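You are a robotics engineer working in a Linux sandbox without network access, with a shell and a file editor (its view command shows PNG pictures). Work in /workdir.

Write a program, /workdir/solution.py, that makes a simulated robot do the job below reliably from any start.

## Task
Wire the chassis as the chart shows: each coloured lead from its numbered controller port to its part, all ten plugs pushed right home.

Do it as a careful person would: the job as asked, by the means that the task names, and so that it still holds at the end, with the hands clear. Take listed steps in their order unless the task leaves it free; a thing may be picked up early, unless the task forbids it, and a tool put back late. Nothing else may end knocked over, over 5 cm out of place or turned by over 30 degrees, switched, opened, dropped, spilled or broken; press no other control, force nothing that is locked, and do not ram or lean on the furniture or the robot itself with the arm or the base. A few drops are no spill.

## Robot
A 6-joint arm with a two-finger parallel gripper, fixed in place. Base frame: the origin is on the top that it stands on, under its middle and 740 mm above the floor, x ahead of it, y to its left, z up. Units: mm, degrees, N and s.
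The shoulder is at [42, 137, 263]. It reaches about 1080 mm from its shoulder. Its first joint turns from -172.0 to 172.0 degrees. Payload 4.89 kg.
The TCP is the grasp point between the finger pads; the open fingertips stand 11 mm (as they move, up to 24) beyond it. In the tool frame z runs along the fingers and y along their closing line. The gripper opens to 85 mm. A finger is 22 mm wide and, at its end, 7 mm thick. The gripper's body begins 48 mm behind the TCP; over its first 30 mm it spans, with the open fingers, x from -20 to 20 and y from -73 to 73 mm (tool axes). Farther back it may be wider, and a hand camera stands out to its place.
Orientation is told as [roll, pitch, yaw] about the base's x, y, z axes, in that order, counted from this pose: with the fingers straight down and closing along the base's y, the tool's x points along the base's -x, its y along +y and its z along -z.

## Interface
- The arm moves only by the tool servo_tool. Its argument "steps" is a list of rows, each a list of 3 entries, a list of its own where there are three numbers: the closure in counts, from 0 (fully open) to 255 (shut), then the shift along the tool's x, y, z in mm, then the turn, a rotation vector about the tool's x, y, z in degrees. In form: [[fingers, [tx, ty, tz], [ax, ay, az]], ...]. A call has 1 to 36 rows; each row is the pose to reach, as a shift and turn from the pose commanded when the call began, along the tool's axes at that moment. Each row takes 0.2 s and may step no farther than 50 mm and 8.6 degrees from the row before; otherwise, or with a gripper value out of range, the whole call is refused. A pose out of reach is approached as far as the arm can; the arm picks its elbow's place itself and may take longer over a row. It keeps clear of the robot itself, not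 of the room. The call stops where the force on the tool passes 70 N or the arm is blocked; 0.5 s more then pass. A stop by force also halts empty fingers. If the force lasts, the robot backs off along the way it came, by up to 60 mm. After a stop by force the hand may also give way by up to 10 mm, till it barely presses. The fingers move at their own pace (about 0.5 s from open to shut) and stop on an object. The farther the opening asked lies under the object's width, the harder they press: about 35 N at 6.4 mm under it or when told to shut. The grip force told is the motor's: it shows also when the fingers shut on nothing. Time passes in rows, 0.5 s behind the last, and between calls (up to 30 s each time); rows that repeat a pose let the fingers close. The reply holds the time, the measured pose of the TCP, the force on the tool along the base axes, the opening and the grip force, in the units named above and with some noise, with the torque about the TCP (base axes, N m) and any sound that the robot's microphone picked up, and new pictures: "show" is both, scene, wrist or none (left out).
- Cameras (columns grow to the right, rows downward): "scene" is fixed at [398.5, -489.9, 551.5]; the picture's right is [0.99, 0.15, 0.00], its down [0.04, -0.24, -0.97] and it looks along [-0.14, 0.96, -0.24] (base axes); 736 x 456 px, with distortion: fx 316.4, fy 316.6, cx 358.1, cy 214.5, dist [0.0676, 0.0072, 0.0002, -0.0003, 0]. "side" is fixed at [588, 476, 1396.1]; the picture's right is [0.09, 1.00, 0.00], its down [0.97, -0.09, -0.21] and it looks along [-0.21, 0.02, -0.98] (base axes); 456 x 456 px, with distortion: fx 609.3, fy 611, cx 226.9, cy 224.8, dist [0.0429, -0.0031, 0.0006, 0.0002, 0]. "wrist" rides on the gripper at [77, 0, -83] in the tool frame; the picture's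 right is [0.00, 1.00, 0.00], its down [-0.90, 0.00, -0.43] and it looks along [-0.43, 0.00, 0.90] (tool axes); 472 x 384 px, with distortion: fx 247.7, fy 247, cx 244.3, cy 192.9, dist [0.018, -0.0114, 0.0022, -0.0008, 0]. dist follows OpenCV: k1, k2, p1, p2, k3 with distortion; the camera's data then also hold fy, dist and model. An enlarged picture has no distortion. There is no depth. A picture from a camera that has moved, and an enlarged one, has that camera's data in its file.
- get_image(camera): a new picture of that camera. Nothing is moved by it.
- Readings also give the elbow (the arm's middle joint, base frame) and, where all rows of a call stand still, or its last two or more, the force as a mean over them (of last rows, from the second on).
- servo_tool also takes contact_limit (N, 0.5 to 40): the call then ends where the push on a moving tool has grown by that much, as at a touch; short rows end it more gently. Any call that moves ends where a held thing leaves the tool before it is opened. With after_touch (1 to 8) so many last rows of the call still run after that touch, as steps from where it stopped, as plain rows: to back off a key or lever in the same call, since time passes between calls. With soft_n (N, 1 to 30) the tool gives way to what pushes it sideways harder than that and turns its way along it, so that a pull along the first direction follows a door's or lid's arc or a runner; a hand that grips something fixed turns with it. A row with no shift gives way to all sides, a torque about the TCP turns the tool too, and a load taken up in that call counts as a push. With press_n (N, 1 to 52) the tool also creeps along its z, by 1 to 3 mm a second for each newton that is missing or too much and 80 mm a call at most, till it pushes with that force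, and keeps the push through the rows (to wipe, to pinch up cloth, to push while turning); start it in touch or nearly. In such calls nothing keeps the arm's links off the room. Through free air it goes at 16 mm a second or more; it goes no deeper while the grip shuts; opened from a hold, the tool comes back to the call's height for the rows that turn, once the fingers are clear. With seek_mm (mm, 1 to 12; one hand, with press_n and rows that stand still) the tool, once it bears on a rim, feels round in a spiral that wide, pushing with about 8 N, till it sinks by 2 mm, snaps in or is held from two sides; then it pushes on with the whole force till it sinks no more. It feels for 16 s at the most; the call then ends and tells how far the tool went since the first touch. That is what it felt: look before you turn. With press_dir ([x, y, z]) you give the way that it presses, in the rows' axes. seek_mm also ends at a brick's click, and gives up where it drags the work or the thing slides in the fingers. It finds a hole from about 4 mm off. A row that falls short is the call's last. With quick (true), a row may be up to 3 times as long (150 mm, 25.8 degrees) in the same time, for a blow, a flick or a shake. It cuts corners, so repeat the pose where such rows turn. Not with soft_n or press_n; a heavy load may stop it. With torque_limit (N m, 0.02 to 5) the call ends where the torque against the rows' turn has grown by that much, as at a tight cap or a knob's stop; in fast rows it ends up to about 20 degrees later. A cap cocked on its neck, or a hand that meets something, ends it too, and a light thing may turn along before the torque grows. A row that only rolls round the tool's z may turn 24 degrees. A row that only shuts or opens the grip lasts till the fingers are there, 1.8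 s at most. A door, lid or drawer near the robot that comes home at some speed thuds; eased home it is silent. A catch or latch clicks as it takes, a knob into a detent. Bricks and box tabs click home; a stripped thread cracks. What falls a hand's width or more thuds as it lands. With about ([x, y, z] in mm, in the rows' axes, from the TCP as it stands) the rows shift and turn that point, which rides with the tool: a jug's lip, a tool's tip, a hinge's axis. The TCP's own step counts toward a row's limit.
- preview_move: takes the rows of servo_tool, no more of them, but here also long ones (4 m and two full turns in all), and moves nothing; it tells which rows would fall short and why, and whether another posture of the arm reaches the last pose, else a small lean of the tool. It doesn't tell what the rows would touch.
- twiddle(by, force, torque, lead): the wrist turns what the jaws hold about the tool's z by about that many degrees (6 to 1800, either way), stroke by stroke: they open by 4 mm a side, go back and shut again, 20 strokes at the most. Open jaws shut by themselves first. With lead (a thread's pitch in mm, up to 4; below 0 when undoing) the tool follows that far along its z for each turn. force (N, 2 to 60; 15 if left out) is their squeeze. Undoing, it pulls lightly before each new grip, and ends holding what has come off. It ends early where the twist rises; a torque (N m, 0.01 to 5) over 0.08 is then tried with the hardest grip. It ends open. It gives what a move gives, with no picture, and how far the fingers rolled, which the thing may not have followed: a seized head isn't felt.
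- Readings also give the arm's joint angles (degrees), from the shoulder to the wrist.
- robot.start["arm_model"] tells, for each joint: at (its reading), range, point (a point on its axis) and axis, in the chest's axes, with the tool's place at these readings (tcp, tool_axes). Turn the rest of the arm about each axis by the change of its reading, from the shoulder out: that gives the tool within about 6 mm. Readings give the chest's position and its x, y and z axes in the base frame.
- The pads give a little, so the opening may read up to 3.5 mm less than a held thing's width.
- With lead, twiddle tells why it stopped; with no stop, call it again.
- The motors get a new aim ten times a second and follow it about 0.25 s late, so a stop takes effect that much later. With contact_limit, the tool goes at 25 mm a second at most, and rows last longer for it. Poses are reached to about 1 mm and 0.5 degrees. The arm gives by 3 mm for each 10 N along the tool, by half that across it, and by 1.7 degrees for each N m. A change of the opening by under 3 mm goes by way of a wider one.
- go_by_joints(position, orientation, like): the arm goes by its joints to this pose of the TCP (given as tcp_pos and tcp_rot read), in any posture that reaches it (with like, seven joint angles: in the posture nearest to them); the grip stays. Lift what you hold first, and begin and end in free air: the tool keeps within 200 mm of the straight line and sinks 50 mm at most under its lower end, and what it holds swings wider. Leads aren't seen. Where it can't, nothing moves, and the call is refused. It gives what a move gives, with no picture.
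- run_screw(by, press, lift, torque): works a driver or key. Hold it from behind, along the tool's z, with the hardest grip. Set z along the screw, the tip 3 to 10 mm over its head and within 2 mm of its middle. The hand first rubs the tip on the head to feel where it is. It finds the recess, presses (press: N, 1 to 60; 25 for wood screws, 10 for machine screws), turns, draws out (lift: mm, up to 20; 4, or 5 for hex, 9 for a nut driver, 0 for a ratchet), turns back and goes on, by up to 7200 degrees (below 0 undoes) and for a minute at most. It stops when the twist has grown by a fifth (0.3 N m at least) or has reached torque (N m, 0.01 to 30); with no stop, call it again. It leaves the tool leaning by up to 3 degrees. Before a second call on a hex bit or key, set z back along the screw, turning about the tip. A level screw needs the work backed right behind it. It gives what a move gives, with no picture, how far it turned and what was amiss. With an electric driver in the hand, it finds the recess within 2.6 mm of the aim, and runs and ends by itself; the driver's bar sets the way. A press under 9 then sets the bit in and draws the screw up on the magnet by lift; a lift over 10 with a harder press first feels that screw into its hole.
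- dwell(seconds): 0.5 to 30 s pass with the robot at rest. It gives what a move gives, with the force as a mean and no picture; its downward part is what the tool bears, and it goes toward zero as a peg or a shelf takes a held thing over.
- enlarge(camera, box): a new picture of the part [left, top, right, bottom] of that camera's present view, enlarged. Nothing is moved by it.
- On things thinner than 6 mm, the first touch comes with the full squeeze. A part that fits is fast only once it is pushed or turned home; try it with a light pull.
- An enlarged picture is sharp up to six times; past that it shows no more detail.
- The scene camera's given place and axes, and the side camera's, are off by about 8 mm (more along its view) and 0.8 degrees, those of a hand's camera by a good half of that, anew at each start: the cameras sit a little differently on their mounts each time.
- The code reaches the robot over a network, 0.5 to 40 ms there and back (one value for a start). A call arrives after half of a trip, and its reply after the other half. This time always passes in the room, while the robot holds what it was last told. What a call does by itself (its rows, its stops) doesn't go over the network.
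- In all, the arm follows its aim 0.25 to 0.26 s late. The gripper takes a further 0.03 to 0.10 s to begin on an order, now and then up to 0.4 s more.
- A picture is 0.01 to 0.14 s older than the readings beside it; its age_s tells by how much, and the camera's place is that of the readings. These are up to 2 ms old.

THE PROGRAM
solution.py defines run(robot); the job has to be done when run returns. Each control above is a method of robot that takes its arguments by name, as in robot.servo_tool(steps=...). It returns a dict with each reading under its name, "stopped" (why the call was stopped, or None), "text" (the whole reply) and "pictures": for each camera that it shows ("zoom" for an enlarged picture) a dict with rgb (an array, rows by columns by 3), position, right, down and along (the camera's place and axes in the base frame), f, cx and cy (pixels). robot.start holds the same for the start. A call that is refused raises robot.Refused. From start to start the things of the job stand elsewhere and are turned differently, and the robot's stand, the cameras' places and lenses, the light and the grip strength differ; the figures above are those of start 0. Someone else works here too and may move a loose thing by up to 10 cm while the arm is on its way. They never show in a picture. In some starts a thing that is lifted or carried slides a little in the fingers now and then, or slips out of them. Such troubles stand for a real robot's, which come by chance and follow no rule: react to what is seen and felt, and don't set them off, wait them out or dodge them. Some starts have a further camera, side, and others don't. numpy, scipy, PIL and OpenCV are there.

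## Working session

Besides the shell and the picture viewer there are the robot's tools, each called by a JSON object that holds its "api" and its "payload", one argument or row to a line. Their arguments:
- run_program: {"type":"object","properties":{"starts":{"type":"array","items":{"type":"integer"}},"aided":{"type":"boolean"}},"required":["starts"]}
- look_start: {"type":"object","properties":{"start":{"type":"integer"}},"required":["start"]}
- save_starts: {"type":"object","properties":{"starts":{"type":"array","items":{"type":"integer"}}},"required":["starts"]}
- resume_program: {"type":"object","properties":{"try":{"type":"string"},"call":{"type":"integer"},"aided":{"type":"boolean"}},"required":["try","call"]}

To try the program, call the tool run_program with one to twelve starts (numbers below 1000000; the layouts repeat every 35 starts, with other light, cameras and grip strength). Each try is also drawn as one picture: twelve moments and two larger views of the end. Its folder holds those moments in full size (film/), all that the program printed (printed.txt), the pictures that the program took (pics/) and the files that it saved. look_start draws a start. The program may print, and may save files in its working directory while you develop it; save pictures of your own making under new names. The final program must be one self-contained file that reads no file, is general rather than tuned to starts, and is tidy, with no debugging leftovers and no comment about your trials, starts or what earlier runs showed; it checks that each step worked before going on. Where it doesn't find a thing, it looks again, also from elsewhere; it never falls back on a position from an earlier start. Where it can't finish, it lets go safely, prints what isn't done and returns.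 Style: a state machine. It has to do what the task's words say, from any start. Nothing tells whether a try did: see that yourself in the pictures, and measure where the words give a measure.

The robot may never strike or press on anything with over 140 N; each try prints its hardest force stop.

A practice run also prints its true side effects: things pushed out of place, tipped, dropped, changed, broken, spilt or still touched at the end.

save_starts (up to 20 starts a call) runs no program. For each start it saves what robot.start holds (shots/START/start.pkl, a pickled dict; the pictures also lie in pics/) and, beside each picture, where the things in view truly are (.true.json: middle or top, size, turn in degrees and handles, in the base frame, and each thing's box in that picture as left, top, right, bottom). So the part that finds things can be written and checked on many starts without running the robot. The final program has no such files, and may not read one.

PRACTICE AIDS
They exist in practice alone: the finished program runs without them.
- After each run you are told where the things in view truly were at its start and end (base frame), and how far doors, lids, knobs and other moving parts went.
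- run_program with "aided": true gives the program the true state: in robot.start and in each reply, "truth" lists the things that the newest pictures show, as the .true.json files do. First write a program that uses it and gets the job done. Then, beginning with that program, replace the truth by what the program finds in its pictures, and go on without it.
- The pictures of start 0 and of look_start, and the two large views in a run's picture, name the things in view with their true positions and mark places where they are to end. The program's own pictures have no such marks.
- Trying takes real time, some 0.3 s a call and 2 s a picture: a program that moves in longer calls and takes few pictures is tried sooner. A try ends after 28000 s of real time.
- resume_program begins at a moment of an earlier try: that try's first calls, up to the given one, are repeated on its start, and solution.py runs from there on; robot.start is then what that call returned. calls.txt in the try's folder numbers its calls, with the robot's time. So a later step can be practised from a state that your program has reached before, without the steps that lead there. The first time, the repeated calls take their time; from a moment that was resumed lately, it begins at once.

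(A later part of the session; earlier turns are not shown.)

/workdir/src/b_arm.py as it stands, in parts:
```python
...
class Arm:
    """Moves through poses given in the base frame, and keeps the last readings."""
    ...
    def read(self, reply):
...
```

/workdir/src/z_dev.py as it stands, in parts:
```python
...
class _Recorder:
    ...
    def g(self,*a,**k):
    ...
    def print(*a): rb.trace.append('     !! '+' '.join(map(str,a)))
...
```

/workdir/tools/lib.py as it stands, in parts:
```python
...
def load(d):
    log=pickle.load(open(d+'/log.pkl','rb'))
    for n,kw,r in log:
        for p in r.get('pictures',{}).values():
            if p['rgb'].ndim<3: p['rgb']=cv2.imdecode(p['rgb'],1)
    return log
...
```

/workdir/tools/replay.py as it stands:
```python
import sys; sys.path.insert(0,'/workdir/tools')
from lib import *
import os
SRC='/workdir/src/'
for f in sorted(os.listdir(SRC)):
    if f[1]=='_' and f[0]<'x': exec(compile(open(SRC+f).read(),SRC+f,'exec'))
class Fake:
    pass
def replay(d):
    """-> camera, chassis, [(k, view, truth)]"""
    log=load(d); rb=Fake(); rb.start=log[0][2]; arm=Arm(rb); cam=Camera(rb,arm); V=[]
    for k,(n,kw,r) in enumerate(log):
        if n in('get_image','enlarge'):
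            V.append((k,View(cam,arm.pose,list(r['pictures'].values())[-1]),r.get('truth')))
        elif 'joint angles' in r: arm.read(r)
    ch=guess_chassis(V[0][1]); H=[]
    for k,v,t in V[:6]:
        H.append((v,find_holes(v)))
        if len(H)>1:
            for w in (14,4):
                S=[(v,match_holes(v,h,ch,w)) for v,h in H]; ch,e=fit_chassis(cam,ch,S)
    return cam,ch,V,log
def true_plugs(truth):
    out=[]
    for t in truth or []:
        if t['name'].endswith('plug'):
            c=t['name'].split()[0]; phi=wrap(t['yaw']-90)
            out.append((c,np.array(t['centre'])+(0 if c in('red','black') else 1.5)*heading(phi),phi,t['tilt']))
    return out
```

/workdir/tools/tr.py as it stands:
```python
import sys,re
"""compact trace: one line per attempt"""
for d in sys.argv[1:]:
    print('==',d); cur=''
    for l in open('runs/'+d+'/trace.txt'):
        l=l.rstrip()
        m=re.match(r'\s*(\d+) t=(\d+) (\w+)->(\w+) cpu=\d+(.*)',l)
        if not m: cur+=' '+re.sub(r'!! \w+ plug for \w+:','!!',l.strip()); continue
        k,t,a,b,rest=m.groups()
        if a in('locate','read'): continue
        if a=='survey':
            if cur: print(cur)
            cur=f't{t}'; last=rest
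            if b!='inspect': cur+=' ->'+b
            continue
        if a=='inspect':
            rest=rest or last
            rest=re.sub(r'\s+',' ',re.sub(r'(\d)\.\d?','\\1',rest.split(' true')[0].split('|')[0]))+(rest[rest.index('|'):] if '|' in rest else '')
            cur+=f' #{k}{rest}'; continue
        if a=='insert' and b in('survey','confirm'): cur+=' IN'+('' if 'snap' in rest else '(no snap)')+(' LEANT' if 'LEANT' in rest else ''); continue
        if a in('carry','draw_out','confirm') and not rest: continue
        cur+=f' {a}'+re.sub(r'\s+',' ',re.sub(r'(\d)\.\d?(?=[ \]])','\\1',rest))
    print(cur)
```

{"api": "run_program", "payload": {
  "starts": [38,42,44,45,46,47,49,50,51,53,54,55],
  "aided": true
}}

```text
start 38: the program ran to its end; ended at 698 s after 368 calls; force stops 0; side effects: none; picture: runs/017_start38/film.png
truly, at the start (base frame, mm): yellow lead middle [417.0, 683.0, 3.0]; yellow plug middle [334.0, 644.0, 7.0], turned 93.0 degrees; yellow plug middle [330.0, 713.0, 7.0], turned 93.0 degrees; black lead middle [457.0, 388.0, 4.0]; black plug middle [374.0, 307.0, 7.0], turned 106.0 degrees; black plug middle [344.0, 413.0, 7.0], turned 106.0 degrees; red lead middle [373.0, 460.0, 3.0]; red plug middle [258.0, 381.0, 7.0], turned 90.0 degrees; red plug middle [260.0, 541.0, 7.0], turned 89.0 degrees; white lead middle [416.0, 170.0, 3.0]; white plug middle [321.0, 172.0, 7.0], turned 67.0 degrees; white plug middle [349.0, 237.0, 7.0], turned 67.0 degrees; blue lead middle [400.0, 843.0, 3.0]; blue plug middle [309.0, 793.0, 7.0], turned 96.0 degrees; blue plug middle [300.0, 872.0, 7.0], turned 96.0 degrees; wiring chart middle [-32.0, 486.0, 133.0], turned 92.0 degrees
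truly, at the end (base frame, mm): yellow lead middle [310.0, 382.0, 33.0]; yellow plug middle [228.0, 338.0, 49.0], turned 90.0 degrees; yellow plug middle [228.0, 426.0, 49.0], turned 90.0 degrees; black lead middle [320.0, 360.0, 32.0]; black plug middle [230.0, 256.0, 48.0], turned 91.0 degrees; black plug middle [230.0, 462.0, 49.0], turned 90.0 degrees; red lead middle [316.0, 642.0, 22.0]; red plug middle [230.0, 498.0, 48.0], turned 90.0 degrees; red plug middle [229.0, 791.0, 49.0], turned 89.0 degrees; white lead middle [311.0, 587.0, 32.0]; white plug middle [227.0, 534.0, 48.0], turned 90.0 degrees; white plug middle [228.0, 641.0, 49.0], turned 90.0 degrees; blue lead middle [318.0, 640.0, 33.0]; blue plug middle [228.0, 570.0, 49.0], turned 90.0 degrees; blue plug middle [227.0, 711.0, 48.0], turned 90.0 degrees
1 setbacks; ['     !! All ten plugs are home.'] 1503 s

start 42: the program ran to its end; ended at 712 s after 389 calls; force stops 0; side effects: none; picture: runs/017_start42/film.png
truly, at the start (base frame, mm): yellow lead middle [358.0, 696.0, 3.0]; yellow plug middle [274.0, 657.0, 7.0], turned 93.0 degrees; yellow plug middle [271.0, 727.0, 7.0], turned 93.0 degrees; black lead middle [433.0, 443.0, 4.0]; black plug middle [327.0, 397.0, 7.0], turned 86.0 degrees; black plug middle [335.0, 506.0, 7.0], turned 84.0 degrees; red lead middle [399.0, 496.0, 3.0]; red plug middle [270.0, 445.0, 7.0], turned 76.0 degrees; red plug middle [308.0, 600.0, 7.0], turned 76.0 degrees; white lead middle [438.0, 188.0, 3.0]; white plug middle [354.0, 144.0, 7.0], turned 96.0 degrees; white plug middle [347.0, 214.0, 7.0], turned 96.0 degrees; blue lead middle [387.0, 883.0, 3.0]; blue plug middle [314.0, 809.0, 7.0], turned 113.0 degrees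; blue plug middle [283.0, 883.0, 7.0], turned 113.0 degrees; wiring chart middle [-43.0, 560.0, 133.0], turned 92.0 degrees
truly, at the end (base frame, mm): yellow lead middle [310.0, 383.0, 34.0]; yellow plug middle [228.0, 338.0, 48.0], turned 91.0 degrees; yellow plug middle [228.0, 426.0, 49.0], turned 90.0 degrees; black lead middle [320.0, 358.0, 32.0]; black plug middle [230.0, 256.0, 49.0], turned 90.0 degrees; black plug middle [230.0, 462.0, 49.0], turned 89.0 degrees; red lead middle [316.0, 642.0, 23.0]; red plug middle [230.0, 498.0, 48.0], turned 90.0 degrees; red plug middle [229.0, 791.0, 49.0], turned 90.0 degrees; white lead middle [311.0, 587.0, 33.0]; white plug middle [228.0, 534.0, 49.0], turned 90.0 degrees; white plug middle [227.0, 641.0, 48.0], turned 90.0 degrees; blue lead middle [319.0, 640.0, 35.0]; blue plug middle [227.0, 570.0, 48.0], turned 90.0 degrees; blue plug middle [228.0, 711.0, 49.0], turned 90.0 degrees
1 setbacks; ['     !! All ten plugs are home.'] 1548 s

start 44: the program ran to its end; ended at 694 s after 370 calls; force stops 0; side effects: none; picture: runs/017_start44/film.png
truly, at the start (base frame, mm): yellow lead middle [353.0, 736.0, 3.0]; yellow plug middle [292.0, 667.0, 7.0], turned 116.0 degrees; yellow plug middle [261.0, 730.0, 7.0], turned 116.0 degrees; black lead middle [372.0, 428.0, 3.0]; black plug middle [262.0, 391.0, 7.0], turned 81.0 degrees; black plug middle [280.0, 500.0, 7.0], turned 81.0 degrees; red lead middle [381.0, 559.0, 4.0]; red plug middle [288.0, 444.0, 7.0], turned 110.0 degrees; red plug middle [259.0, 606.0, 7.0], turned 109.0 degrees; white lead middle [356.0, 163.0, 3.0]; white plug middle [264.0, 141.0, 7.0], turned 82.0 degrees; white plug middle [273.0,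 210.0, 7.0], turned 82.0 degrees; blue lead middle [388.0, 834.0, 3.0]; blue plug middle [286.0, 812.0, 7.0], turned 80.0 degrees; blue plug middle [301.0, 891.0, 7.0], turned 80.0 degrees
truly, at the end (base frame, mm): yellow lead middle [309.0, 382.0, 34.0]; yellow plug middle [227.0, 338.0, 49.0], turned 90.0 degrees; yellow plug middle [227.0, 426.0, 49.0], turned 90.0 degrees; black lead middle [318.0, 361.0, 27.0]; black plug middle [228.0, 257.0, 48.0], turned 92.0 degrees; black plug middle [229.0, 462.0, 48.0], turned 90.0 degrees; red lead middle [317.0, 645.0, 26.0]; red plug middle [229.0, 499.0, 49.0], turned 92.0 degrees; red plug middle [229.0, 791.0, 49.0], turned 89.0 degrees; white lead middle [312.0, 587.0, 40.0]; white plug middle [227.0, 534.0, 49.0], turned 90.0 degrees; white plug middle [226.0, 641.0, 49.0], turned 90.0 degrees; blue lead middle [317.0, 641.0, 34.0]; blue plug middle [227.0, 570.0, 48.0], turned 91.0 degrees; blue plug middle [226.0, 711.0, 49.0], turned 90.0 degrees
1 setbacks; ['     !! All ten plugs are home.'] 1536 s

start 45: the program ran to its end; ended at 657 s after 348 calls; force stops 0; side effects: none; picture: runs/017_start45/film.png
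truly, at the start (base frame, mm): yellow lead middle [411.0, 622.0, 6.0]; yellow plug middle [321.0, 640.0, 7.0], turned 56.0 degrees; yellow plug middle [359.0, 699.0, 7.0], turned 56.0 degrees; black lead middle [408.0, 400.0, 3.0]; black plug middle [296.0, 371.0, 7.0], turned 76.0 degrees; black plug middle [322.0, 477.0, 7.0], turned 77.0 degrees; red lead middle [429.0, 530.0, 4.0]; red plug middle [336.0, 427.0, 7.0], turned 101.0 degrees; red plug middle [300.0, 583.0, 7.0], turned 103.0 degrees; white lead middle [398.0, 287.0, 3.0]; white plug middle [315.0, 243.0, 7.0], turned 96.0 degrees; white plug middle [307.0, 313.0, 7.0], turned 96.0 degrees; blue lead middle [455.0, 756.0, 3.0]; blue plug middle [351.0, 760.0, 7.0], turned 65.0 degrees; blue plug middle [385.0, 833.0, 7.0], turned 65.0 degrees; wiring chart middle [-19.0, 526.0, 133.0], turned 92.0 degrees
truly, at the end (base frame, mm): yellow lead middle [309.0, 374.0, 33.0]; yellow plug middle [228.0, 338.0, 48.0], turned 89.0 degrees; yellow plug middle [228.0, 426.0, 49.0], turned 89.0 degrees; black lead middle [317.0, 369.0, 31.0]; black plug middle [230.0, 256.0, 48.0], turned 91.0 degrees; black plug middle [229.0, 462.0, 49.0], turned 90.0 degrees; red lead middle [317.0, 644.0, 26.0]; red plug middle [230.0, 498.0, 49.0], turned 91.0 degrees; red plug middle [229.0, 791.0, 49.0], turned 89.0 degrees; white lead middle [310.0, 587.0, 30.0]; white plug middle [228.0, 534.0, 49.0], turned 90.0 degrees; white plug middle [227.0, 641.0, 48.0], turned 90.0 degrees; blue lead middle [319.0, 640.0, 35.0]; blue plug middle [228.0, 570.0, 49.0], turned 90.0 degrees; blue plug middle [228.0, 711.0, 49.0], turned 90.0 degrees
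0 setbacks; ['     !! All ten plugs are home.'] 1438 s

start 46: the program ran to its end; ended at 1611 s after 935 calls; force stops 0; side effects: none; picture: runs/017_start46/film.png
truly, at the start (base frame, mm): yellow lead middle [364.0, 704.0, 3.0]; yellow plug middle [299.0, 639.0, 7.0], turned 113.0 degrees; yellow plug middle [272.0, 704.0, 7.0], turned 113.0 degrees; black lead middle [358.0, 293.0, 3.0]; black plug middle [250.0, 249.0, 7.0], turned 84.0 degrees; black plug middle [262.0, 359.0, 7.0], turned 84.0 degrees; red lead middle [428.0, 450.0, 3.0]; red plug middle [293.0, 417.0, 7.0], turned 68.0 degrees; red plug middle [352.0, 566.0, 7.0], turned 69.0 degrees; white lead middle [352.0, 106.0, 3.0]; white plug middle [258.0, 116.0, 7.0], turned 63.0 degrees; white plug middle [290.0, 178.0, 7.0], turned 63.0 degrees; blue lead middle [449.0, 849.0, 3.0]; blue plug middle [367.0, 785.0, 7.0], turned 105.0 degrees; blue plug middle [346.0, 862.0, 7.0], turned 105.0 degrees
truly, at the end (base frame, mm): yellow lead middle [337.0, 364.0, 23.0]; yellow plug middle [228.0, 338.0, 48.0], turned 89.0 degrees; yellow plug middle [342.0, 450.0, 13.0], turned -66.0 degrees; black lead middle [317.0, 366.0, 31.0]; black plug middle [230.0, 256.0, 49.0], turned 90.0 degrees; black plug middle [229.0, 462.0, 49.0], turned 90.0 degrees; red lead middle [318.0, 644.0, 27.0]; red plug middle [230.0, 498.0, 48.0], turned 90.0 degrees; red plug middle [229.0, 791.0, 49.0], turned 90.0 degrees; white lead middle [312.0, 585.0, 36.0]; white plug middle [228.0, 534.0, 49.0], turned 90.0 degrees; white plug middle [228.0, 641.0, 48.0], turned 90.0 degrees; blue lead middle [319.0, 641.0, 36.0]; blue plug middle [228.0, 570.0, 49.0], turned 90.0 degrees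; blue plug middle [228.0, 711.0, 49.0], turned 90.0 degrees
4 setbacks; ['     !! Not done: the plugs of 1'] 3586 s

start 47: the program ran to its end; ended at 859 s after 459 calls; force stops 0; side effects: none; picture: runs/017_start47/film.png
truly, at the start (base frame, mm): yellow lead middle [450.0, 563.0, 3.0]; yellow plug middle [358.0, 573.0, 7.0], turned 61.0 degrees; yellow plug middle [392.0, 635.0, 7.0], turned 61.0 degrees; black lead middle [393.0, 341.0, 3.0]; black plug middle [305.0, 273.0, 7.0], turned 100.0 degrees; black plug middle [278.0, 380.0, 7.0], turned 95.0 degrees; red lead middle [390.0, 366.0, 4.0]; red plug middle [259.0, 321.0, 7.0], turned 73.0 degrees; red plug middle [302.0, 475.0, 7.0], turned 74.0 degrees; white lead middle [375.0, 220.0, 3.0]; white plug middle [299.0, 164.0, 7.0], turned 105.0 degrees; white plug middle [281.0, 232.0, 7.0], turned 105.0 degrees; blue lead middle [377.0, 831.0, 3.0]; blue plug middle [275.0, 813.0, 7.0], turned 78.0 degrees; blue plug middle [292.0, 891.0, 7.0], turned 78.0 degrees; wiring chart middle [-48.0, 466.0, 133.0], turned 86.0 degrees
truly, at the end (base frame, mm): yellow lead middle [304.0, 379.0, 25.0]; yellow plug middle [228.0, 338.0, 48.0], turned 90.0 degrees; yellow plug middle [228.0, 425.0, 48.0], turned 89.0 degrees; black lead middle [320.0, 359.0, 33.0]; black plug middle [229.0, 256.0, 49.0], turned 90.0 degrees; black plug middle [229.0, 462.0, 49.0], turned 90.0 degrees; red lead middle [320.0, 645.0, 31.0]; red plug middle [230.0, 498.0, 49.0], turned 90.0 degrees; red plug middle [229.0, 791.0, 48.0], turned 90.0 degrees; white lead middle [311.0, 586.0, 32.0]; white plug middle [228.0, 534.0, 49.0], turned 90.0 degrees; white plug middle [228.0, 641.0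, 48.0], turned 90.0 degrees; blue lead middle [317.0, 638.0, 27.0]; blue plug middle [227.0, 570.0, 48.0], turned 90.0 degrees; blue plug middle [228.0, 710.0, 48.0], turned 88.0 degrees
4 setbacks; ['     !! All ten plugs are home.'] 2003 s

start 49: the program ran to its end; ended at 682 s after 382 calls; force stops 0; side effects: none; picture: runs/017_start49/film.png
truly, at the start (base frame, mm): yellow lead middle [450.0, 610.0, 3.0]; yellow plug middle [367.0, 571.0, 7.0], turned 93.0 degrees; yellow plug middle [363.0, 641.0, 7.0], turned 93.0 degrees; black lead middle [351.0, 329.0, 3.0]; black plug middle [243.0, 287.0, 7.0], turned 83.0 degrees; black plug middle [256.0, 396.0, 7.0], turned 83.0 degrees; red lead middle [388.0, 429.0, 4.0]; red plug middle [267.0, 350.0, 7.0], turned 90.0 degrees; red plug middle [283.0, 515.0, 7.0], turned 92.0 degrees; white lead middle [372.0, 144.0, 3.0]; white plug middle [280.0, 125.0, 7.0], turned 80.0 degrees; white plug middle [292.0, 194.0, 7.0], turned 80.0 degrees; blue lead middle [401.0, 686.0, 3.0]; blue plug middle [291.0, 684.0, 7.0], turned 60.0 degrees; blue plug middle [331.0, 753.0, 7.0], turned 60.0 degrees
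truly, at the end (base frame, mm): yellow lead middle [309.0, 383.0, 35.0]; yellow plug middle [227.0, 338.0, 48.0], turned 91.0 degrees; yellow plug middle [227.0, 426.0, 49.0], turned 91.0 degrees; black lead middle [317.0, 359.0, 28.0]; black plug middle [229.0, 256.0, 49.0], turned 90.0 degrees; black plug middle [228.0, 462.0, 49.0], turned 90.0 degrees; red lead middle [319.0, 644.0, 32.0]; red plug middle [229.0, 498.0, 48.0], turned 90.0 degrees; red plug middle [228.0, 791.0, 49.0], turned 89.0 degrees; white lead middle [312.0, 588.0, 40.0]; white plug middle [227.0, 534.0, 49.0], turned 90.0 degrees; white plug middle [226.0, 641.0, 48.0], turned 90.0 degrees; blue lead middle [315.0, 651.0, 30.0]; blue plug middle [227.0, 570.0, 48.0], turned 91.0 degrees; blue plug middle [226.0, 711.0, 49.0], turned 89.0 degrees
2 setbacks; ['     !! All ten plugs are home.'] 1485 s

start 50: the program ran to its end; ended at 1005 s after 542 calls; force stops 0; side effects: none; picture: runs/017_start50/film.png
truly, at the start (base frame, mm): yellow lead middle [363.0, 633.0, 6.0]; yellow plug middle [274.0, 651.0, 7.0], turned 56.0 degrees; yellow plug middle [311.0, 710.0, 7.0], turned 57.0 degrees; black lead middle [424.0, 414.0, 3.0]; black plug middle [312.0, 386.0, 7.0], turned 76.0 degrees; black plug middle [339.0, 493.0, 7.0], turned 76.0 degrees; red lead middle [399.0, 513.0, 5.0]; red plug middle [290.0, 426.0, 7.0], turned 93.0 degrees; red plug middle [282.0, 581.0, 8.0], turned 98.0 degrees; white lead middle [349.0, 280.0, 3.0]; white plug middle [261.0, 246.0, 7.0], turned 89.0 degrees; white plug middle [262.0, 316.0, 7.0], turned 90.0 degrees; blue lead middle [382.0, 859.0, 3.0]; blue plug middle [301.0, 793.0, 7.0], turned 107.0 degrees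; blue plug middle [278.0, 870.0, 7.0], turned 107.0 degrees; wiring chart middle [-35.0, 555.0, 133.0], turned 84.0 degrees
truly, at the end (base frame, mm): yellow lead middle [296.0, 372.0, 39.0]; yellow plug middle [228.0, 338.0, 49.0], turned 90.0 degrees; yellow plug middle [228.0, 426.0, 49.0], turned 90.0 degrees; black lead middle [320.0, 359.0, 33.0]; black plug middle [230.0, 256.0, 49.0], turned 90.0 degrees; black plug middle [230.0, 462.0, 49.0], turned 90.0 degrees; red lead middle [311.0, 651.0, 32.0]; red plug middle [229.0, 498.0, 48.0], turned -89.0 degrees; red plug middle [229.0, 791.0, 49.0], turned -90.0 degrees; white lead middle [311.0, 587.0, 34.0]; white plug middle [228.0, 534.0, 49.0], turned 90.0 degrees; white plug middle [227.0, 641.0, 48.0], turned 90.0 degrees; blue lead middle [318.0, 641.0, 30.0]; blue plug middle [228.0, 571.0, 48.0], turned 92.0 degrees; blue plug middle [228.0, 711.0, 49.0], turned 89.0 degrees
8 setbacks; ['     !! All ten plugs are home.'] 2206 s

start 51: the program ran to its end; ended at 670 s after 358 calls; force stops 0; side effects: none; picture: runs/017_start51/film.png
truly, at the start (base frame, mm): yellow lead middle [380.0, 724.0, 3.0]; yellow plug middle [315.0, 659.0, 7.0], turned 113.0 degrees; yellow plug middle [288.0, 724.0, 7.0], turned 113.0 degrees; black lead middle [475.0, 470.0, 3.0]; black plug middle [383.0, 400.0, 7.0], turned 99.0 degrees; black plug middle [366.0, 509.0, 7.0], turned 99.0 degrees; red lead middle [421.0, 494.0, 4.0]; red plug middle [309.0, 416.0, 7.0], turned 90.0 degrees; red plug middle [306.0, 576.0, 7.0], turned 88.0 degrees; white lead middle [378.0, 205.0, 3.0]; white plug middle [316.0, 135.0, 7.0], turned 117.0 degrees; white plug middle [284.0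, 197.0, 7.0], turned 117.0 degrees; blue lead middle [357.0, 907.0, 3.0]; blue plug middle [288.0, 830.0, 7.0], turned 116.0 degrees; blue plug middle [253.0, 902.0, 7.0], turned 116.0 degrees; wiring chart middle [-57.0, 592.0, 133.0], turned 95.0 degrees
truly, at the end (base frame, mm): yellow lead middle [309.0, 383.0, 33.0]; yellow plug middle [228.0, 338.0, 49.0], turned 90.0 degrees; yellow plug middle [228.0, 426.0, 49.0], turned 90.0 degrees; black lead middle [318.0, 359.0, 29.0]; black plug middle [230.0, 256.0, 49.0], turned 90.0 degrees; black plug middle [230.0, 462.0, 49.0], turned 90.0 degrees; red lead middle [318.0, 644.0, 26.0]; red plug middle [230.0, 498.0, 48.0], turned 90.0 degrees; red plug middle [229.0, 791.0, 49.0], turned 89.0 degrees; white lead middle [312.0, 587.0, 37.0]; white plug middle [228.0, 534.0, 49.0], turned 90.0 degrees; white plug middle [227.0, 641.0, 48.0], turned 89.0 degrees; blue lead middle [319.0, 640.0, 37.0]; blue plug middle [228.0, 570.0, 49.0], turned 91.0 degrees; blue plug middle [228.0, 711.0, 49.0], turned 90.0 degrees
1 setbacks; ['     !! All ten plugs are home.'] 1428 s

start 53: the program ran to its end; ended at 2115 s after 1226 calls; force stops 0; side effects: none; picture: runs/017_start53/film.png
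truly, at the start (base frame, mm): yellow lead middle [440.0, 613.0, 3.0]; yellow plug middle [359.0, 569.0, 7.0], turned 96.0 degrees; yellow plug middle [351.0, 639.0, 7.0], turned 96.0 degrees; black lead middle [453.0, 389.0, 5.0]; black plug middle [349.0, 342.0, 7.0], turned 85.0 degrees; black plug middle [355.0, 452.0, 7.0], turned 86.0 degrees; red lead middle [398.0, 391.0, 3.0]; red plug middle [262.0, 362.0, 7.0], turned 67.0 degrees; red plug middle [326.0, 509.0, 7.0], turned 67.0 degrees; white lead middle [351.0, 205.0, 3.0]; white plug middle [267.0, 162.0, 7.0], turned 95.0 degrees; white plug middle [261.0, 232.0, 7.0], turned 95.0 degrees; blue lead middle [383.0, 858.0, 3.0]; blue plug middle [329.0, 769.0, 7.0], turned 126.0 degrees; blue plug middle [282.0, 834.0, 7.0], turned 126.0 degrees
truly, at the end (base frame, mm): yellow lead middle [309.0, 383.0, 35.0]; yellow plug middle [227.0, 338.0, 48.0], turned 91.0 degrees; yellow plug middle [227.0, 426.0, 49.0], turned 90.0 degrees; black lead middle [406.0, 304.0, 18.0]; black plug middle [532.0, 331.0, -87.0], turned -133.0 degrees; black plug middle [229.0, 256.0, 49.0], turned 90.0 degrees; red lead middle [316.0, 640.0, 22.0]; red plug middle [229.0, 498.0, 48.0], turned 91.0 degrees; red plug middle [228.0, 790.0, 48.0], turned 87.0 degrees; white lead middle [312.0, 585.0, 42.0]; white plug middle [226.0, 534.0, 49.0], turned 90.0 degrees; white plug middle [227.0, 641.0, 48.0], turned 89.0 degrees; blue lead middle [318.0, 641.0, 34.0]; blue plug middle [226.0, 570.0, 48.0], turned 91.0 degrees; blue plug middle [226.0, 711.0, 48.0], turned 90.0 degrees
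11 setbacks; ['     !! Not done: the plugs of 2'] 4299 s

start 54: the program ran to its end; ended at 713 s after 372 calls; force stops 0; side effects: none; picture: runs/017_start54/film.png
truly, at the start (base frame, mm): yellow lead middle [385.0, 686.0, 3.0]; yellow plug middle [304.0, 641.0, 7.0], turned 97.0 degrees; yellow plug middle [296.0, 711.0, 7.0], turned 97.0 degrees; black lead middle [356.0, 335.0, 3.0]; black plug middle [252.0, 283.0, 7.0], turned 88.0 degrees; black plug middle [255.0, 393.0, 7.0], turned 88.0 degrees; red lead middle [380.0, 469.0, 4.0]; red plug middle [311.0, 349.0, 7.0], turned 115.0 degrees; red plug middle [244.0, 494.0, 7.0], turned 115.0 degrees; white lead middle [448.0, 205.0, 3.0]; white plug middle [362.0, 166.0, 7.0], turned 93.0 degrees; white plug middle [358.0, 236.0, 7.0], turned 93.0 degrees; blue lead middle [393.0, 867.0, 3.0]; blue plug middle [306.0, 810.0, 7.0], turned 101.0 degrees; blue plug middle [291.0, 889.0, 7.0], turned 101.0 degrees
truly, at the end (base frame, mm): yellow lead middle [309.0, 382.0, 34.0]; yellow plug middle [227.0, 338.0, 49.0], turned 90.0 degrees; yellow plug middle [227.0, 426.0, 49.0], turned 90.0 degrees; black lead middle [317.0, 359.0, 28.0]; black plug middle [229.0, 256.0, 49.0], turned 91.0 degrees; black plug middle [228.0, 462.0, 49.0], turned 90.0 degrees; red lead middle [318.0, 644.0, 29.0]; red plug middle [228.0, 498.0, 48.0], turned 90.0 degrees; red plug middle [228.0, 791.0, 49.0], turned 89.0 degrees; white lead middle [310.0, 588.0, 34.0]; white plug middle [227.0, 534.0, 49.0], turned 90.0 degrees; white plug middle [226.0, 641.0, 49.0], turned 90.0 degrees; blue lead middle [315.0, 641.0, 27.0]; blue plug middle [226.0, 570.0, 48.0], turned 91.0 degrees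; blue plug middle [226.0, 711.0, 48.0], turned 90.0 degrees
0 setbacks; ['     !! All ten plugs are home.'] 1535 s

start 55: the program ran to its end; ended at 845 s after 481 calls; force stops 0; side effects: none; picture: runs/017_start55/film.png
truly, at the start (base frame, mm): yellow lead middle [428.0, 713.0, 3.0]; yellow plug middle [377.0, 637.0, 7.0], turned 124.0 degrees; yellow plug middle [338.0, 694.0, 7.0], turned 124.0 degrees; black lead middle [441.0, 412.0, 4.0]; black plug middle [327.0, 392.0, 7.0], turned 72.0 degrees; black plug middle [361.0, 496.0, 7.0], turned 71.0 degrees; red lead middle [404.0, 536.0, 3.0]; red plug middle [297.0, 448.0, 7.0], turned 94.0 degrees; red plug middle [285.0, 608.0, 7.0], turned 94.0 degrees; white lead middle [398.0, 166.0, 3.0]; white plug middle [307.0, 143.0, 7.0], turned 82.0 degrees; white plug middle [316.0, 212.0, 7.0], turned 82.0 degrees; blue lead middle [374.0, 857.0, 3.0]; blue plug middle [319.0, 770.0, 7.0], turned 125.0 degrees; blue plug middle [273.0, 835.0, 7.0], turned 125.0 degrees
truly, at the end (base frame, mm): yellow lead middle [310.0, 382.0, 34.0]; yellow plug middle [228.0, 338.0, 49.0], turned 90.0 degrees; yellow plug middle [227.0, 426.0, 49.0], turned 90.0 degrees; black lead middle [319.0, 359.0, 29.0]; black plug middle [230.0, 256.0, 48.0], turned 90.0 degrees; black plug middle [229.0, 462.0, 48.0], turned 90.0 degrees; red lead middle [316.0, 637.0, 21.0]; red plug middle [229.0, 498.0, 48.0], turned 90.0 degrees; red plug middle [229.0, 790.0, 48.0], turned 87.0 degrees; white lead middle [313.0, 588.0, 38.0]; white plug middle [228.0, 534.0, 49.0], turned 90.0 degrees; white plug middle [227.0, 641.0, 48.0], turned 90.0 degrees; blue lead middle [319.0, 640.0, 35.0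]; blue plug middle [228.0, 570.0, 48.0], turned 91.0 degrees; blue plug middle [228.0, 711.0, 49.0], turned 90.0 degrees
4 setbacks; ['     !! All ten plugs are home.'] 1731 s
```

```bash
cd /workdir; cat > tools/t <<'EOF'
#!/bin/bash
# only the attempts that were not plain successes
cd /workdir; python tools/tr.py "$@" | sed 's/flip=0 //;s/roll=0 //;s/free=1 //;s/esc=0 //;s/(15, 1.8, 0, 0) //;s/open=[0-9]* //;s/ g[A-Z0-9]*=-\?[01]\.[0-9]//g' | awk '/^==/{printf "\n%s: ",$2;next} / IN$/ && !/!!/{printf "%s ",$3;next} {printf "\n  %s\n  ",substr($0,1,230)}' | grep -v '^ *$'
EOF
chmod +x tools/t; tools/t 017_start46 017_start53
```

```text
017_start46: FAN 3 2 SWITCH 
  t277 #145 1 yellow [408 421 10] y-91 p1 r110| take w=14.2 tip_over
  t318 #165 1 yellow [359 423 11 ] y-28 p-12 r90| (35, 1.8, 0, 0) esc=24 take w=14.1 tip_over
  t360 #189 1 yellow [322 435 11 ] y-23 p-13 r90| (15, 1.8, 0, -28) esc=38 !! the fingers met something take w=22 [203 2: F [325 435 41]]
  POWER SENSOR 4 5 DISPLAY 
  t687 #363 1 yellow [320 442 11] y-14 p-13 r90| (15, 1.8, 22, 22) esc=38 !! the fingers met something take w=26 [377 2: F [321 442 35]]
  t718 #386 1 yellow [291 429 10] y-3 p-10 r89| (15, 1.8, 0, -14) esc=38 take w=14.1 tip_over
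  t766 #414 1 yellow [328 457 14] y-32 p-25 r83| (15, 1.8, 50, 0) esc=24 !! the fingers shut to 2.6 mm take w=19.6
  t799 #437 1 yellow [278 436 14] y28 p-21 r79| roll=13 (8, 4.8, 0, -14) esc=38 take w=14.9 tip_over [455 12: F [351 418 99]] put_down [457 14: F [350 420 39]]
  t844 #466 1 yellow [412 405 10] y-45 p-0 r65| (8, 1.8, -24, 0) esc=38 take w=14.6 tip_over
  t890 #489 1 yellow [365 423 10] y-4 p1 r59| (8, 1.8, 0, 0) take w=14.0 tip_over
  t926 #509 1 yellow [366 423 10] y-6 p0 r58| (15, 4.8, 12, 0) take w=14.1 tip_over
  t965 #534 1 yellow [365 425 10] y-8 p0 r57| (15, 4.8, 0, 0) take w=13.9 tip_over
  t1001 #556 1 yellow [365 425 10] y-7 p0 r55| (25, 4.8, 0, 0) take w=13.8 tip_over
  t1040 #579 1 yellow [366 425 10] y-7 p-0 r54| (15, 4.8, 0, -14) take w=14.1 tip_over
  t1083 #606 1 yellow [365 426 10] y-8 p-0 r60| (8, 4.8, 0, 0) take w=14.2 tip_over
  t1114 ->check g1=None g2=None check !! it is not right home reseat take w=14.2 IN(no snap)
  2 
  t1281 ->check g1=None check
  t1328 ->check g1=None check
  t1375 ->check g1=None check
  t1422 ->check g1=None check
  t1468 ->check g1=None check
  t1515 ->check g1=None check
  t1561 ->check g1=None check finish !! Not done: the plugs of 1
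017_start53: 3 SWITCH 5 DISPLAY POWER 1 SENSOR 
  t582 #299 4 white [368 466 7] y88 p0 r-0| flip=1 (15, 1.8, -12, 0) !! the fingers met something take w=29 [308 7: F [367 466 39]]
  4 
  t710 #368 FAN black [328 477 7] y105 p-0 r-0| flip=1 (15, 1.8, -12, 0) !! the fingers met something take w=26 [378 8: F [327 476 40]]
  t774 !! not there at a close look #407 FAN black [328 479 7] y105 p0 r0
  t821 !! not there at a close look #439 FAN black [328 478 7] y104 p0 r0
  t871 !! not there at a close look #471 2 black [346 493 7] y63 p0 r0
  t918 !! not there at a close look #503 2 black [343 491 7] y-128 p0 r0
  t966 !! not there at a close look #535 2 black [344 491 7] y61 p0 r0
  t1015 #567 2 black [328 477 7] y105 p0 r0| flip=1 (15, 1.8, -12, 0) !! the fingers met something take w=26 [575 7: F [330 477 39]]
  t1080 #604 2 black [328 477 7] y104 p-0 r0| ('by cable',) free=0 esc=75 take w=3 [614 4: F [302 559 24]] !! it caught on something draw_out [617 7: F [345 560 26]]
  t1154 !! not there at a close look #647 FAN black [341 475 7] y99 p0 r0
  t1205 #679 FAN black [341 474 7] y99 p-0 r1| ('by cable',) free=0 esc=59 take w=3.0
  FAN 
  t1381 ->check g2=None check !! it is not right home reseat take w=16.9 IN(no snap)
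  t1511 ->check g2=None check
  t1601 ->check g2=None check
  t1692 ->check g2=None check
  t1784 ->check g2=None check
  t1878 ->check g2=None check
  t1969 ->check g2=None check
  t2061 ->check g2=None check finish !! Not done: the plugs of 2
```

```bash
cd /workdir && tools/t 017_start{38,42,44,47,49,50,51,55}
```

```text
017_start38: FAN 3 SWITCH 
  t217 #115 1 yellow [414 436 19] y-156 p21 r71| esc=12 !! the fingers shut to 0.0 mm take w=20.3
  1 POWER 2 SENSOR 4 5 DISPLAY 
  t672 ->check check finish !! All ten plugs are home.
017_start42: 
  t31 #25 FAN black [327 397 7 ] y-4 p-0 r0| take w=14.0 IN gFAN=-2.2
  SWITCH 3 2 POWER 1 SENSOR 4 5 DISPLAY 
  t635 ->check check !! it is not right home reseat take w=14.1 IN(no snap)
  t691 ->check check finish !! All ten plugs are home.
017_start44: FAN 2 SWITCH POWER 5 DISPLAY 
  t401 #208 3 red [315 418 11] y79 p-11 r-54| flip=1 (15, 4.8, 0, 0) esc=12 !! the fingers shut to 19.3 mm take w=24.4
  3 1 SENSOR 4 
  t668 ->check check finish !! All ten plugs are home.
017_start47: 5 DISPLAY POWER 
  t223 #112 SWITCH yellow [360 572 7 ] y-28 p-0 r0| (15, 1.8, 36, 0) esc=72 !! the fingers shut to 3.3 mm take w=20.0
  t266 #139 SWITCH yellow [333 585 7 ] y-31 p-0 r-1| (15, 1.8, 50, 0) esc=54 !! the fingers shut to 2.9 mm take w=20.2
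  SWITCH 
  t380 #194 1 yellow [328 580 12] y-81 p-10 r-56| (8, 1.8, -12, 0) esc=38 !! the fingers shut to 21.9 mm take w=27.2
  1 SENSOR 
  t542 #279 3 red [322 462 13] y70 p1 r100| flip=1 (15, 1.8, -12, 0) esc=12 take w=14.0 !! it did not go home insert [299 5: F [245 497 66]] [301 7: F [245 496 72]] put_down [305 9: F [342 497 33]]
  4 FAN 2 3 
  t833 ->check check finish !! All ten plugs are home.
017_start49: FAN 3 2 SWITCH 
  t267 #145 1 yellow [421 422 8] y-100 p0 r90| !! the fingers shut to 20.9 mm take w=26.1
  t300 !! not there at a close look #166 1 yellow [416 422 6] y-103 p0 r0
  1 5 DISPLAY POWER SENSOR 4 
  t656 ->check check finish !! All ten plugs are home.
017_start50: SWITCH 5 DISPLAY 3 POWER 
  t353 #178 SENSOR white [263 316 6] y-1 p0 r-1| (25, 1.8, 50, 0) esc=38 take w=17.1 !! its lead caught on something carry [193 14: F [303 290 232]] put_down
  SENSOR 
  t488 !! not there at a close look #238 4 white [407 497 6] y102 p0 r0
  t504 #250 4 white [415 476 26] y54 p-69 r9| flip=1 esc=12 !! the way to it is blocked take w=25 [256 16: the arm was blocked (forearm on something outs [377 421 130]] LEANT
  t529 #263 4 white [416 475 28] y-130 p64 r-16| (-8, 1.8, 0, 0) free=0 esc=38 !! the way to it is blocked take w=26 [269 19: the arm was blocked (forearm on something outs [371 420 137]] LEANT
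  FAN 
  t616 #309 1 yellow [292 314 8] y37 p0 r92| flip=1 take w=18 [320 4: F [298 320 29]] !! its lead caught on something carry [323 9: F [287 364 95]] put_down [325 3: F [313 353 96]] [326 14: F [313 353 33]]
  t664 #335 1 yellow [297 352 10] y-8 p0 r-50| (15, 4.8, 0, 0) take w=17.4 !! it did not go home insert [351 3: F [252 425 70 ]] [352 3: it sank and bears again, or is held from two si [241 426 77]] [353 9: F [241 426 77]] [354 6: F
  1 2 4 
  t868 ->check gSWITCH=2.2 check !! it is not right home reseat take w=16.9 IN(no snap)
  t920 ->check check !! it is not right home reseat take w=13.9 IN(no snap)
  t979 ->check check finish !! All ten plugs are home.
017_start51: 2 3 FAN SWITCH 
  t264 #140 1 yellow [405 471 30] y-163 p2 r88| esc=24 !! the fingers shut to 0.0 mm take w=19.8
  1 POWER SENSOR 4 5 DISPLAY 
  t645 ->check check finish !! All ten plugs are home.
017_start55: FAN SWITCH POWER 5 
  t288 #148 DISPLAY blue [309 773 7] y-61 p0 r-0| (-8, 1.8, 0, 28) free=0 esc=38 take w=17.4
  3 1 
  t436 #235 2 black [300 526 21] y-65 p-5 r46| (8, 1.8, -12, 0) esc=24 !! the fingers shut to 19.7 mm take w=25.0
  t468 #258 2 black [301 526 22] y-67 p-3 r-40| (15, 1.8, -12, 0) esc=24 !! the fingers shut to 19.7 mm take w=25.0
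  t500 #281 2 black [300 526 21] y-66 p-4 r51| (15, 4.8, -12, 0) esc=24 !! the fingers shut to 20.2 mm take w=25.7
  SENSOR DISPLAY 
  t657 #362 2 black [300 526 21] y-68 p-2 r51| (15, 1.8, -24, 0) esc=24 !! the fingers shut to 19.6 mm take w=25.2
  4 
  t743 #414 2 black [301 527 22] y-68 p-3 r-36| ('by cable',) free=0 esc=75 take w=2.9
  2 
  t819 ->check check finish !! All ten plugs are home.
```

```bash
cd /workdir && python tools/insp.py 017_start46:145 017_start46:165 017_start46:509 017_start38:115 017_start51:140 017_start49:145 017_start50:250 017_start55:235
```

```text
017_start46:145 yellow [408. 422.  10.] -91 1 110 ((15, 1.8, 0, 0), True, array([0., 0., 0.]), 25) 0.9 2.8s
017_start46:165 yellow [359. 423.  11.] -28 -12 90 ((35, 1.8, 0, 0), True, array([ 21., -11.,   0.]), 21) 0.7 3.0s
017_start46:509 yellow [367. 424.  10.] -6 0 58 ((15, 4.8, 12, 0), True, array([0., 0., 0.]), 27) 0.8 3.2s
017_start38:115 yellow [414. 436.  20.] -156 21 71 ((15, 1.8, 0, 0), True, array([-12.,   3.,   0.]), 25) 0.8 2.2s
017_start51:140 yellow [405. 471.  31.] -163 2 88 ((15, 1.8, 0, 0), True, array([-22.,   9.,   0.]), 21) 0.8 2.3s
017_start49:145 yellow [422. 422.   8.] -100 0 90 ((15, 1.8, 0, 0), True, array([0., 0., 0.]), 21) 0.8 2.6s
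017_start50:250 white [416. 477.  27.] 54 -69 9 ((15, 1.8, 0, 0), True, array([-11.,   5.,   0.]), 26) 0.7 1.1s
017_start55:235 black [300. 526.  22.] -65 -5 46 ((8, 1.8, -12, 0), True, array([23.,  6.,  0.]), 25) 0.7 2.7s
```

View /workdir/view/m.png

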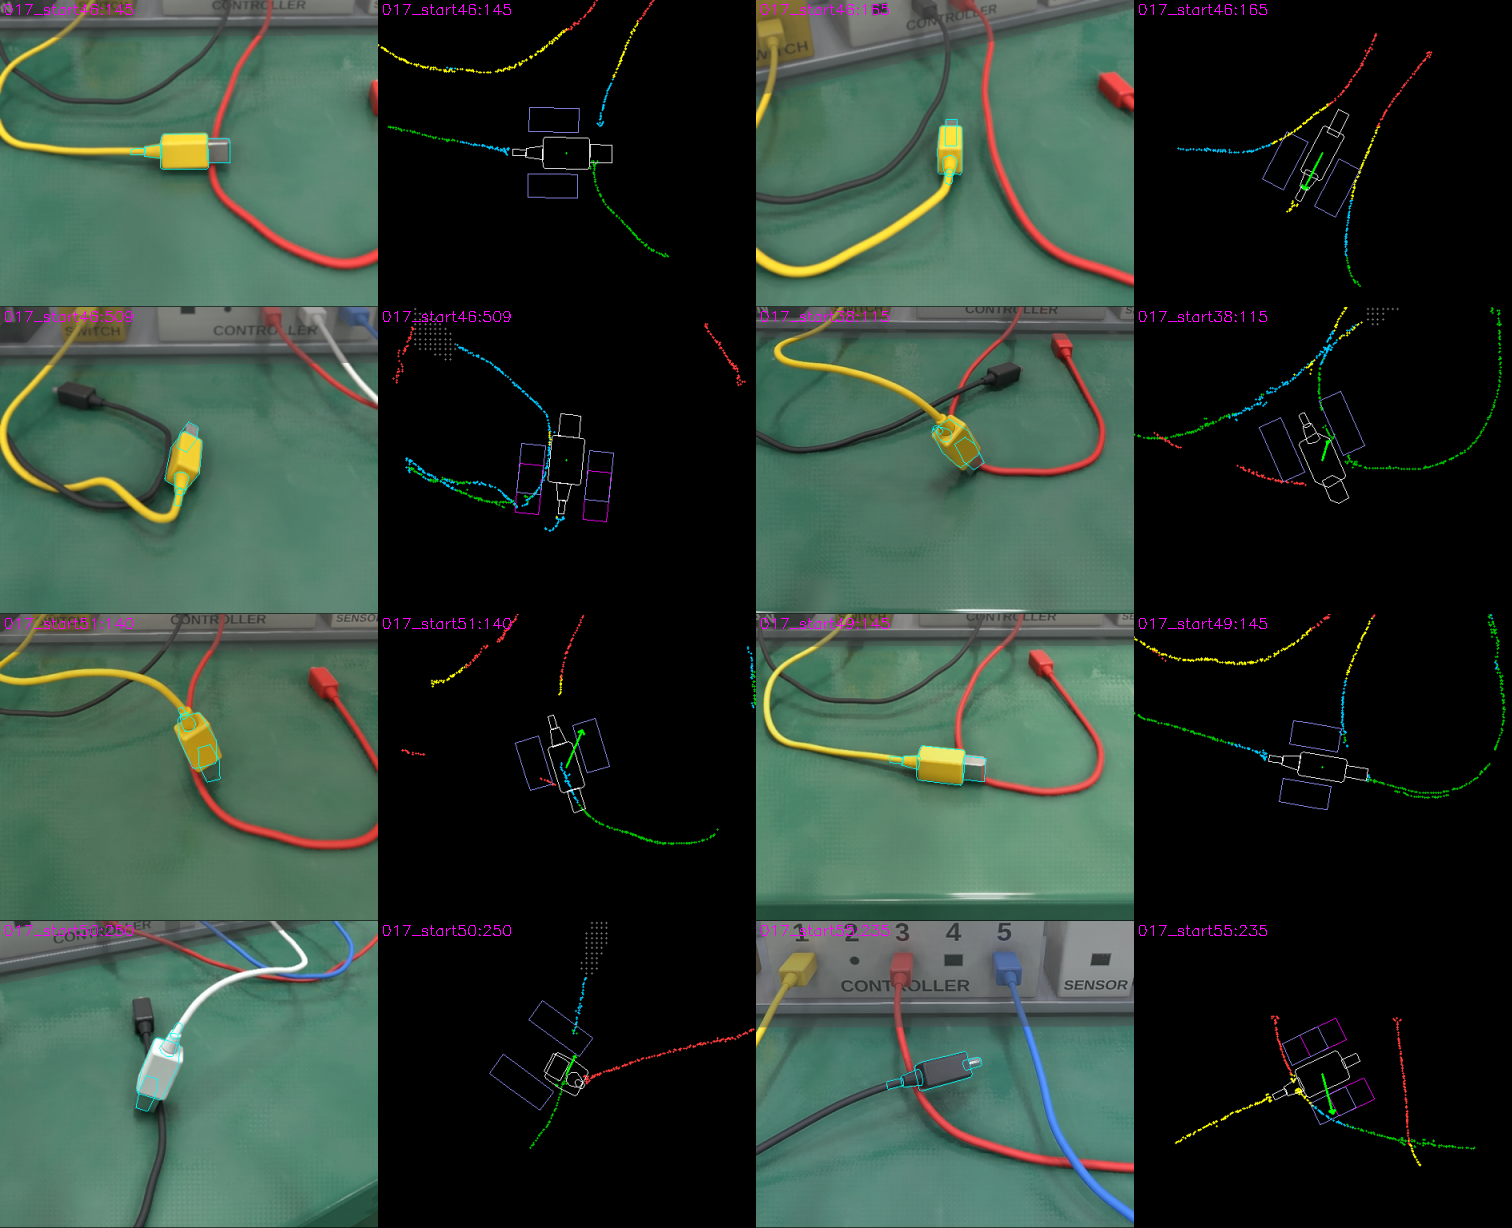

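```bash
cd /workdir && python - <<'EOF'
exec(open('/workdir/tools/insp.py').read().split("if __name__")[0])
d='runs/017_start46'; log=load(d)
L=[l for l in open(d+'/trace.txt') if re.match(r'\s*\d+ t=',l)]
rb=Fake(); rb.start=log[0][2]; arm=Arm(rb)
for a,b in zip(L,L[1:]):
    if 'tip_over->' in a:
        s=''
        for k in range(int(a.split()[0]),int(b.split()[0])):
            arm.read(log[k][2]); p=arm.pose; s+=f" {k}:{p.pos.round().astype(int)} y{p.yaw:.0f} t{p.tilt:.0f} r{p.roll:.0f} w{arm.width:.0f}"
        print(s)
for k,(n,kw,r) in enumerate(log):
    if 'heard' in r.get('text','') and k>160: print(k,[l for l in r['text'].split('\n') if 'heard' in l],r.get('tcp_pos'))
EOF
python tools/insp.py 017_start46:189 017_start46:386 017_start46:414 017_start46:437 017_start46:466 017_start46:489 >/dev/null
```

```text
 155:[372 426  95] y0 t15 r0 w14 156:[373 444  39] y1 t15 r-58 w14 157:[373 444  39] y0 t15 r-58 w20 158:[379 464 106] y0 t15 r-58 w20
 179:[382 427  92] y-0 t35 r-0 w14 180:[383 438  36] y0 t35 r-58 w14 181:[383 439  36] y0 t35 r-58 w20 182:[398 456 105] y0 t35 r-58 w20
 404:[372 425  93] y-0 t15 r-0 w14 405:[372 442  38] y0 t15 r-58 w14 406:[372 441  38] y0 t15 r-58 w20 407:[378 463 104] y0 t15 r-58 w20
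 455:[351 419 100] y5 t4 r3 w14
 479:[371 426  95] y0 t8 r-0 w15 480:[369 443  38] y-1 t7 r-58 w15 481:[369 443  38] y1 t8 r-58 w21 482:[372 464 105] y1 t8 r-58 w21
 499:[369 426  95] y0 t8 r-0 w14 500:[370 443  37] y-0 t8 r-58 w14 501:[370 443  37] y0 t8 r-58 w20 502:[374 463 105] y0 t8 r-58 w20
 524:[372 425  99] y0 t15 r0 w14 525:[372 446  39] y-0 t15 r-58 w14 526:[372 446  39] y-0 t15 r-58 w20 527:[380 466 106] y-0 t15 r-58 w20
 546:[372 426  98] y-0 t15 r-0 w14 547:[371 446  41] y0 t15 r-58 w14 548:[371 446  41] y0 t15 r-58 w20 549:[378 465 105] y0 t15 r-58 w20
 569:[374 426  99] y0 t25 r-0 w14 570:[376 446  40] y-1 t25 r-58 w14 571:[376 446  39] y-1 t25 r-58 w20 572:[386 465 105] y-1 t25 r-58 w20
 596:[373 426  97] y0 t15 r0 w14 597:[372 445  39] y0 t15 r-58 w14 598:[372 445  39] y0 t15 r-58 w20 599:[378 466 105] y0 t15 r-58 w20
 619:[370 427  98] y-0 t8 r-0 w14 620:[370 445  41] y-1 t7 r-58 w14 621:[370 445  41] y-1 t7 r-58 w20 622:[373 468 105] y-1 t7 r-58 w20
228 ['heard: snap'] [236.3, 790.8, 69.9]
258 ['heard: snap'] [233.8, 640.7, 72.4]
289 ['heard: snap'] [235.7, 534.1, 70.8]
320 ['heard: snap'] [236.3, 570.1, 70.7]
350 ['heard: snap'] [235.7, 711.2, 71.9]
460 ['heard: pop'] [414.9, 278.1, 201.1]
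704 ['heard: snap'] [239.8, 462.3, 70.2]
```

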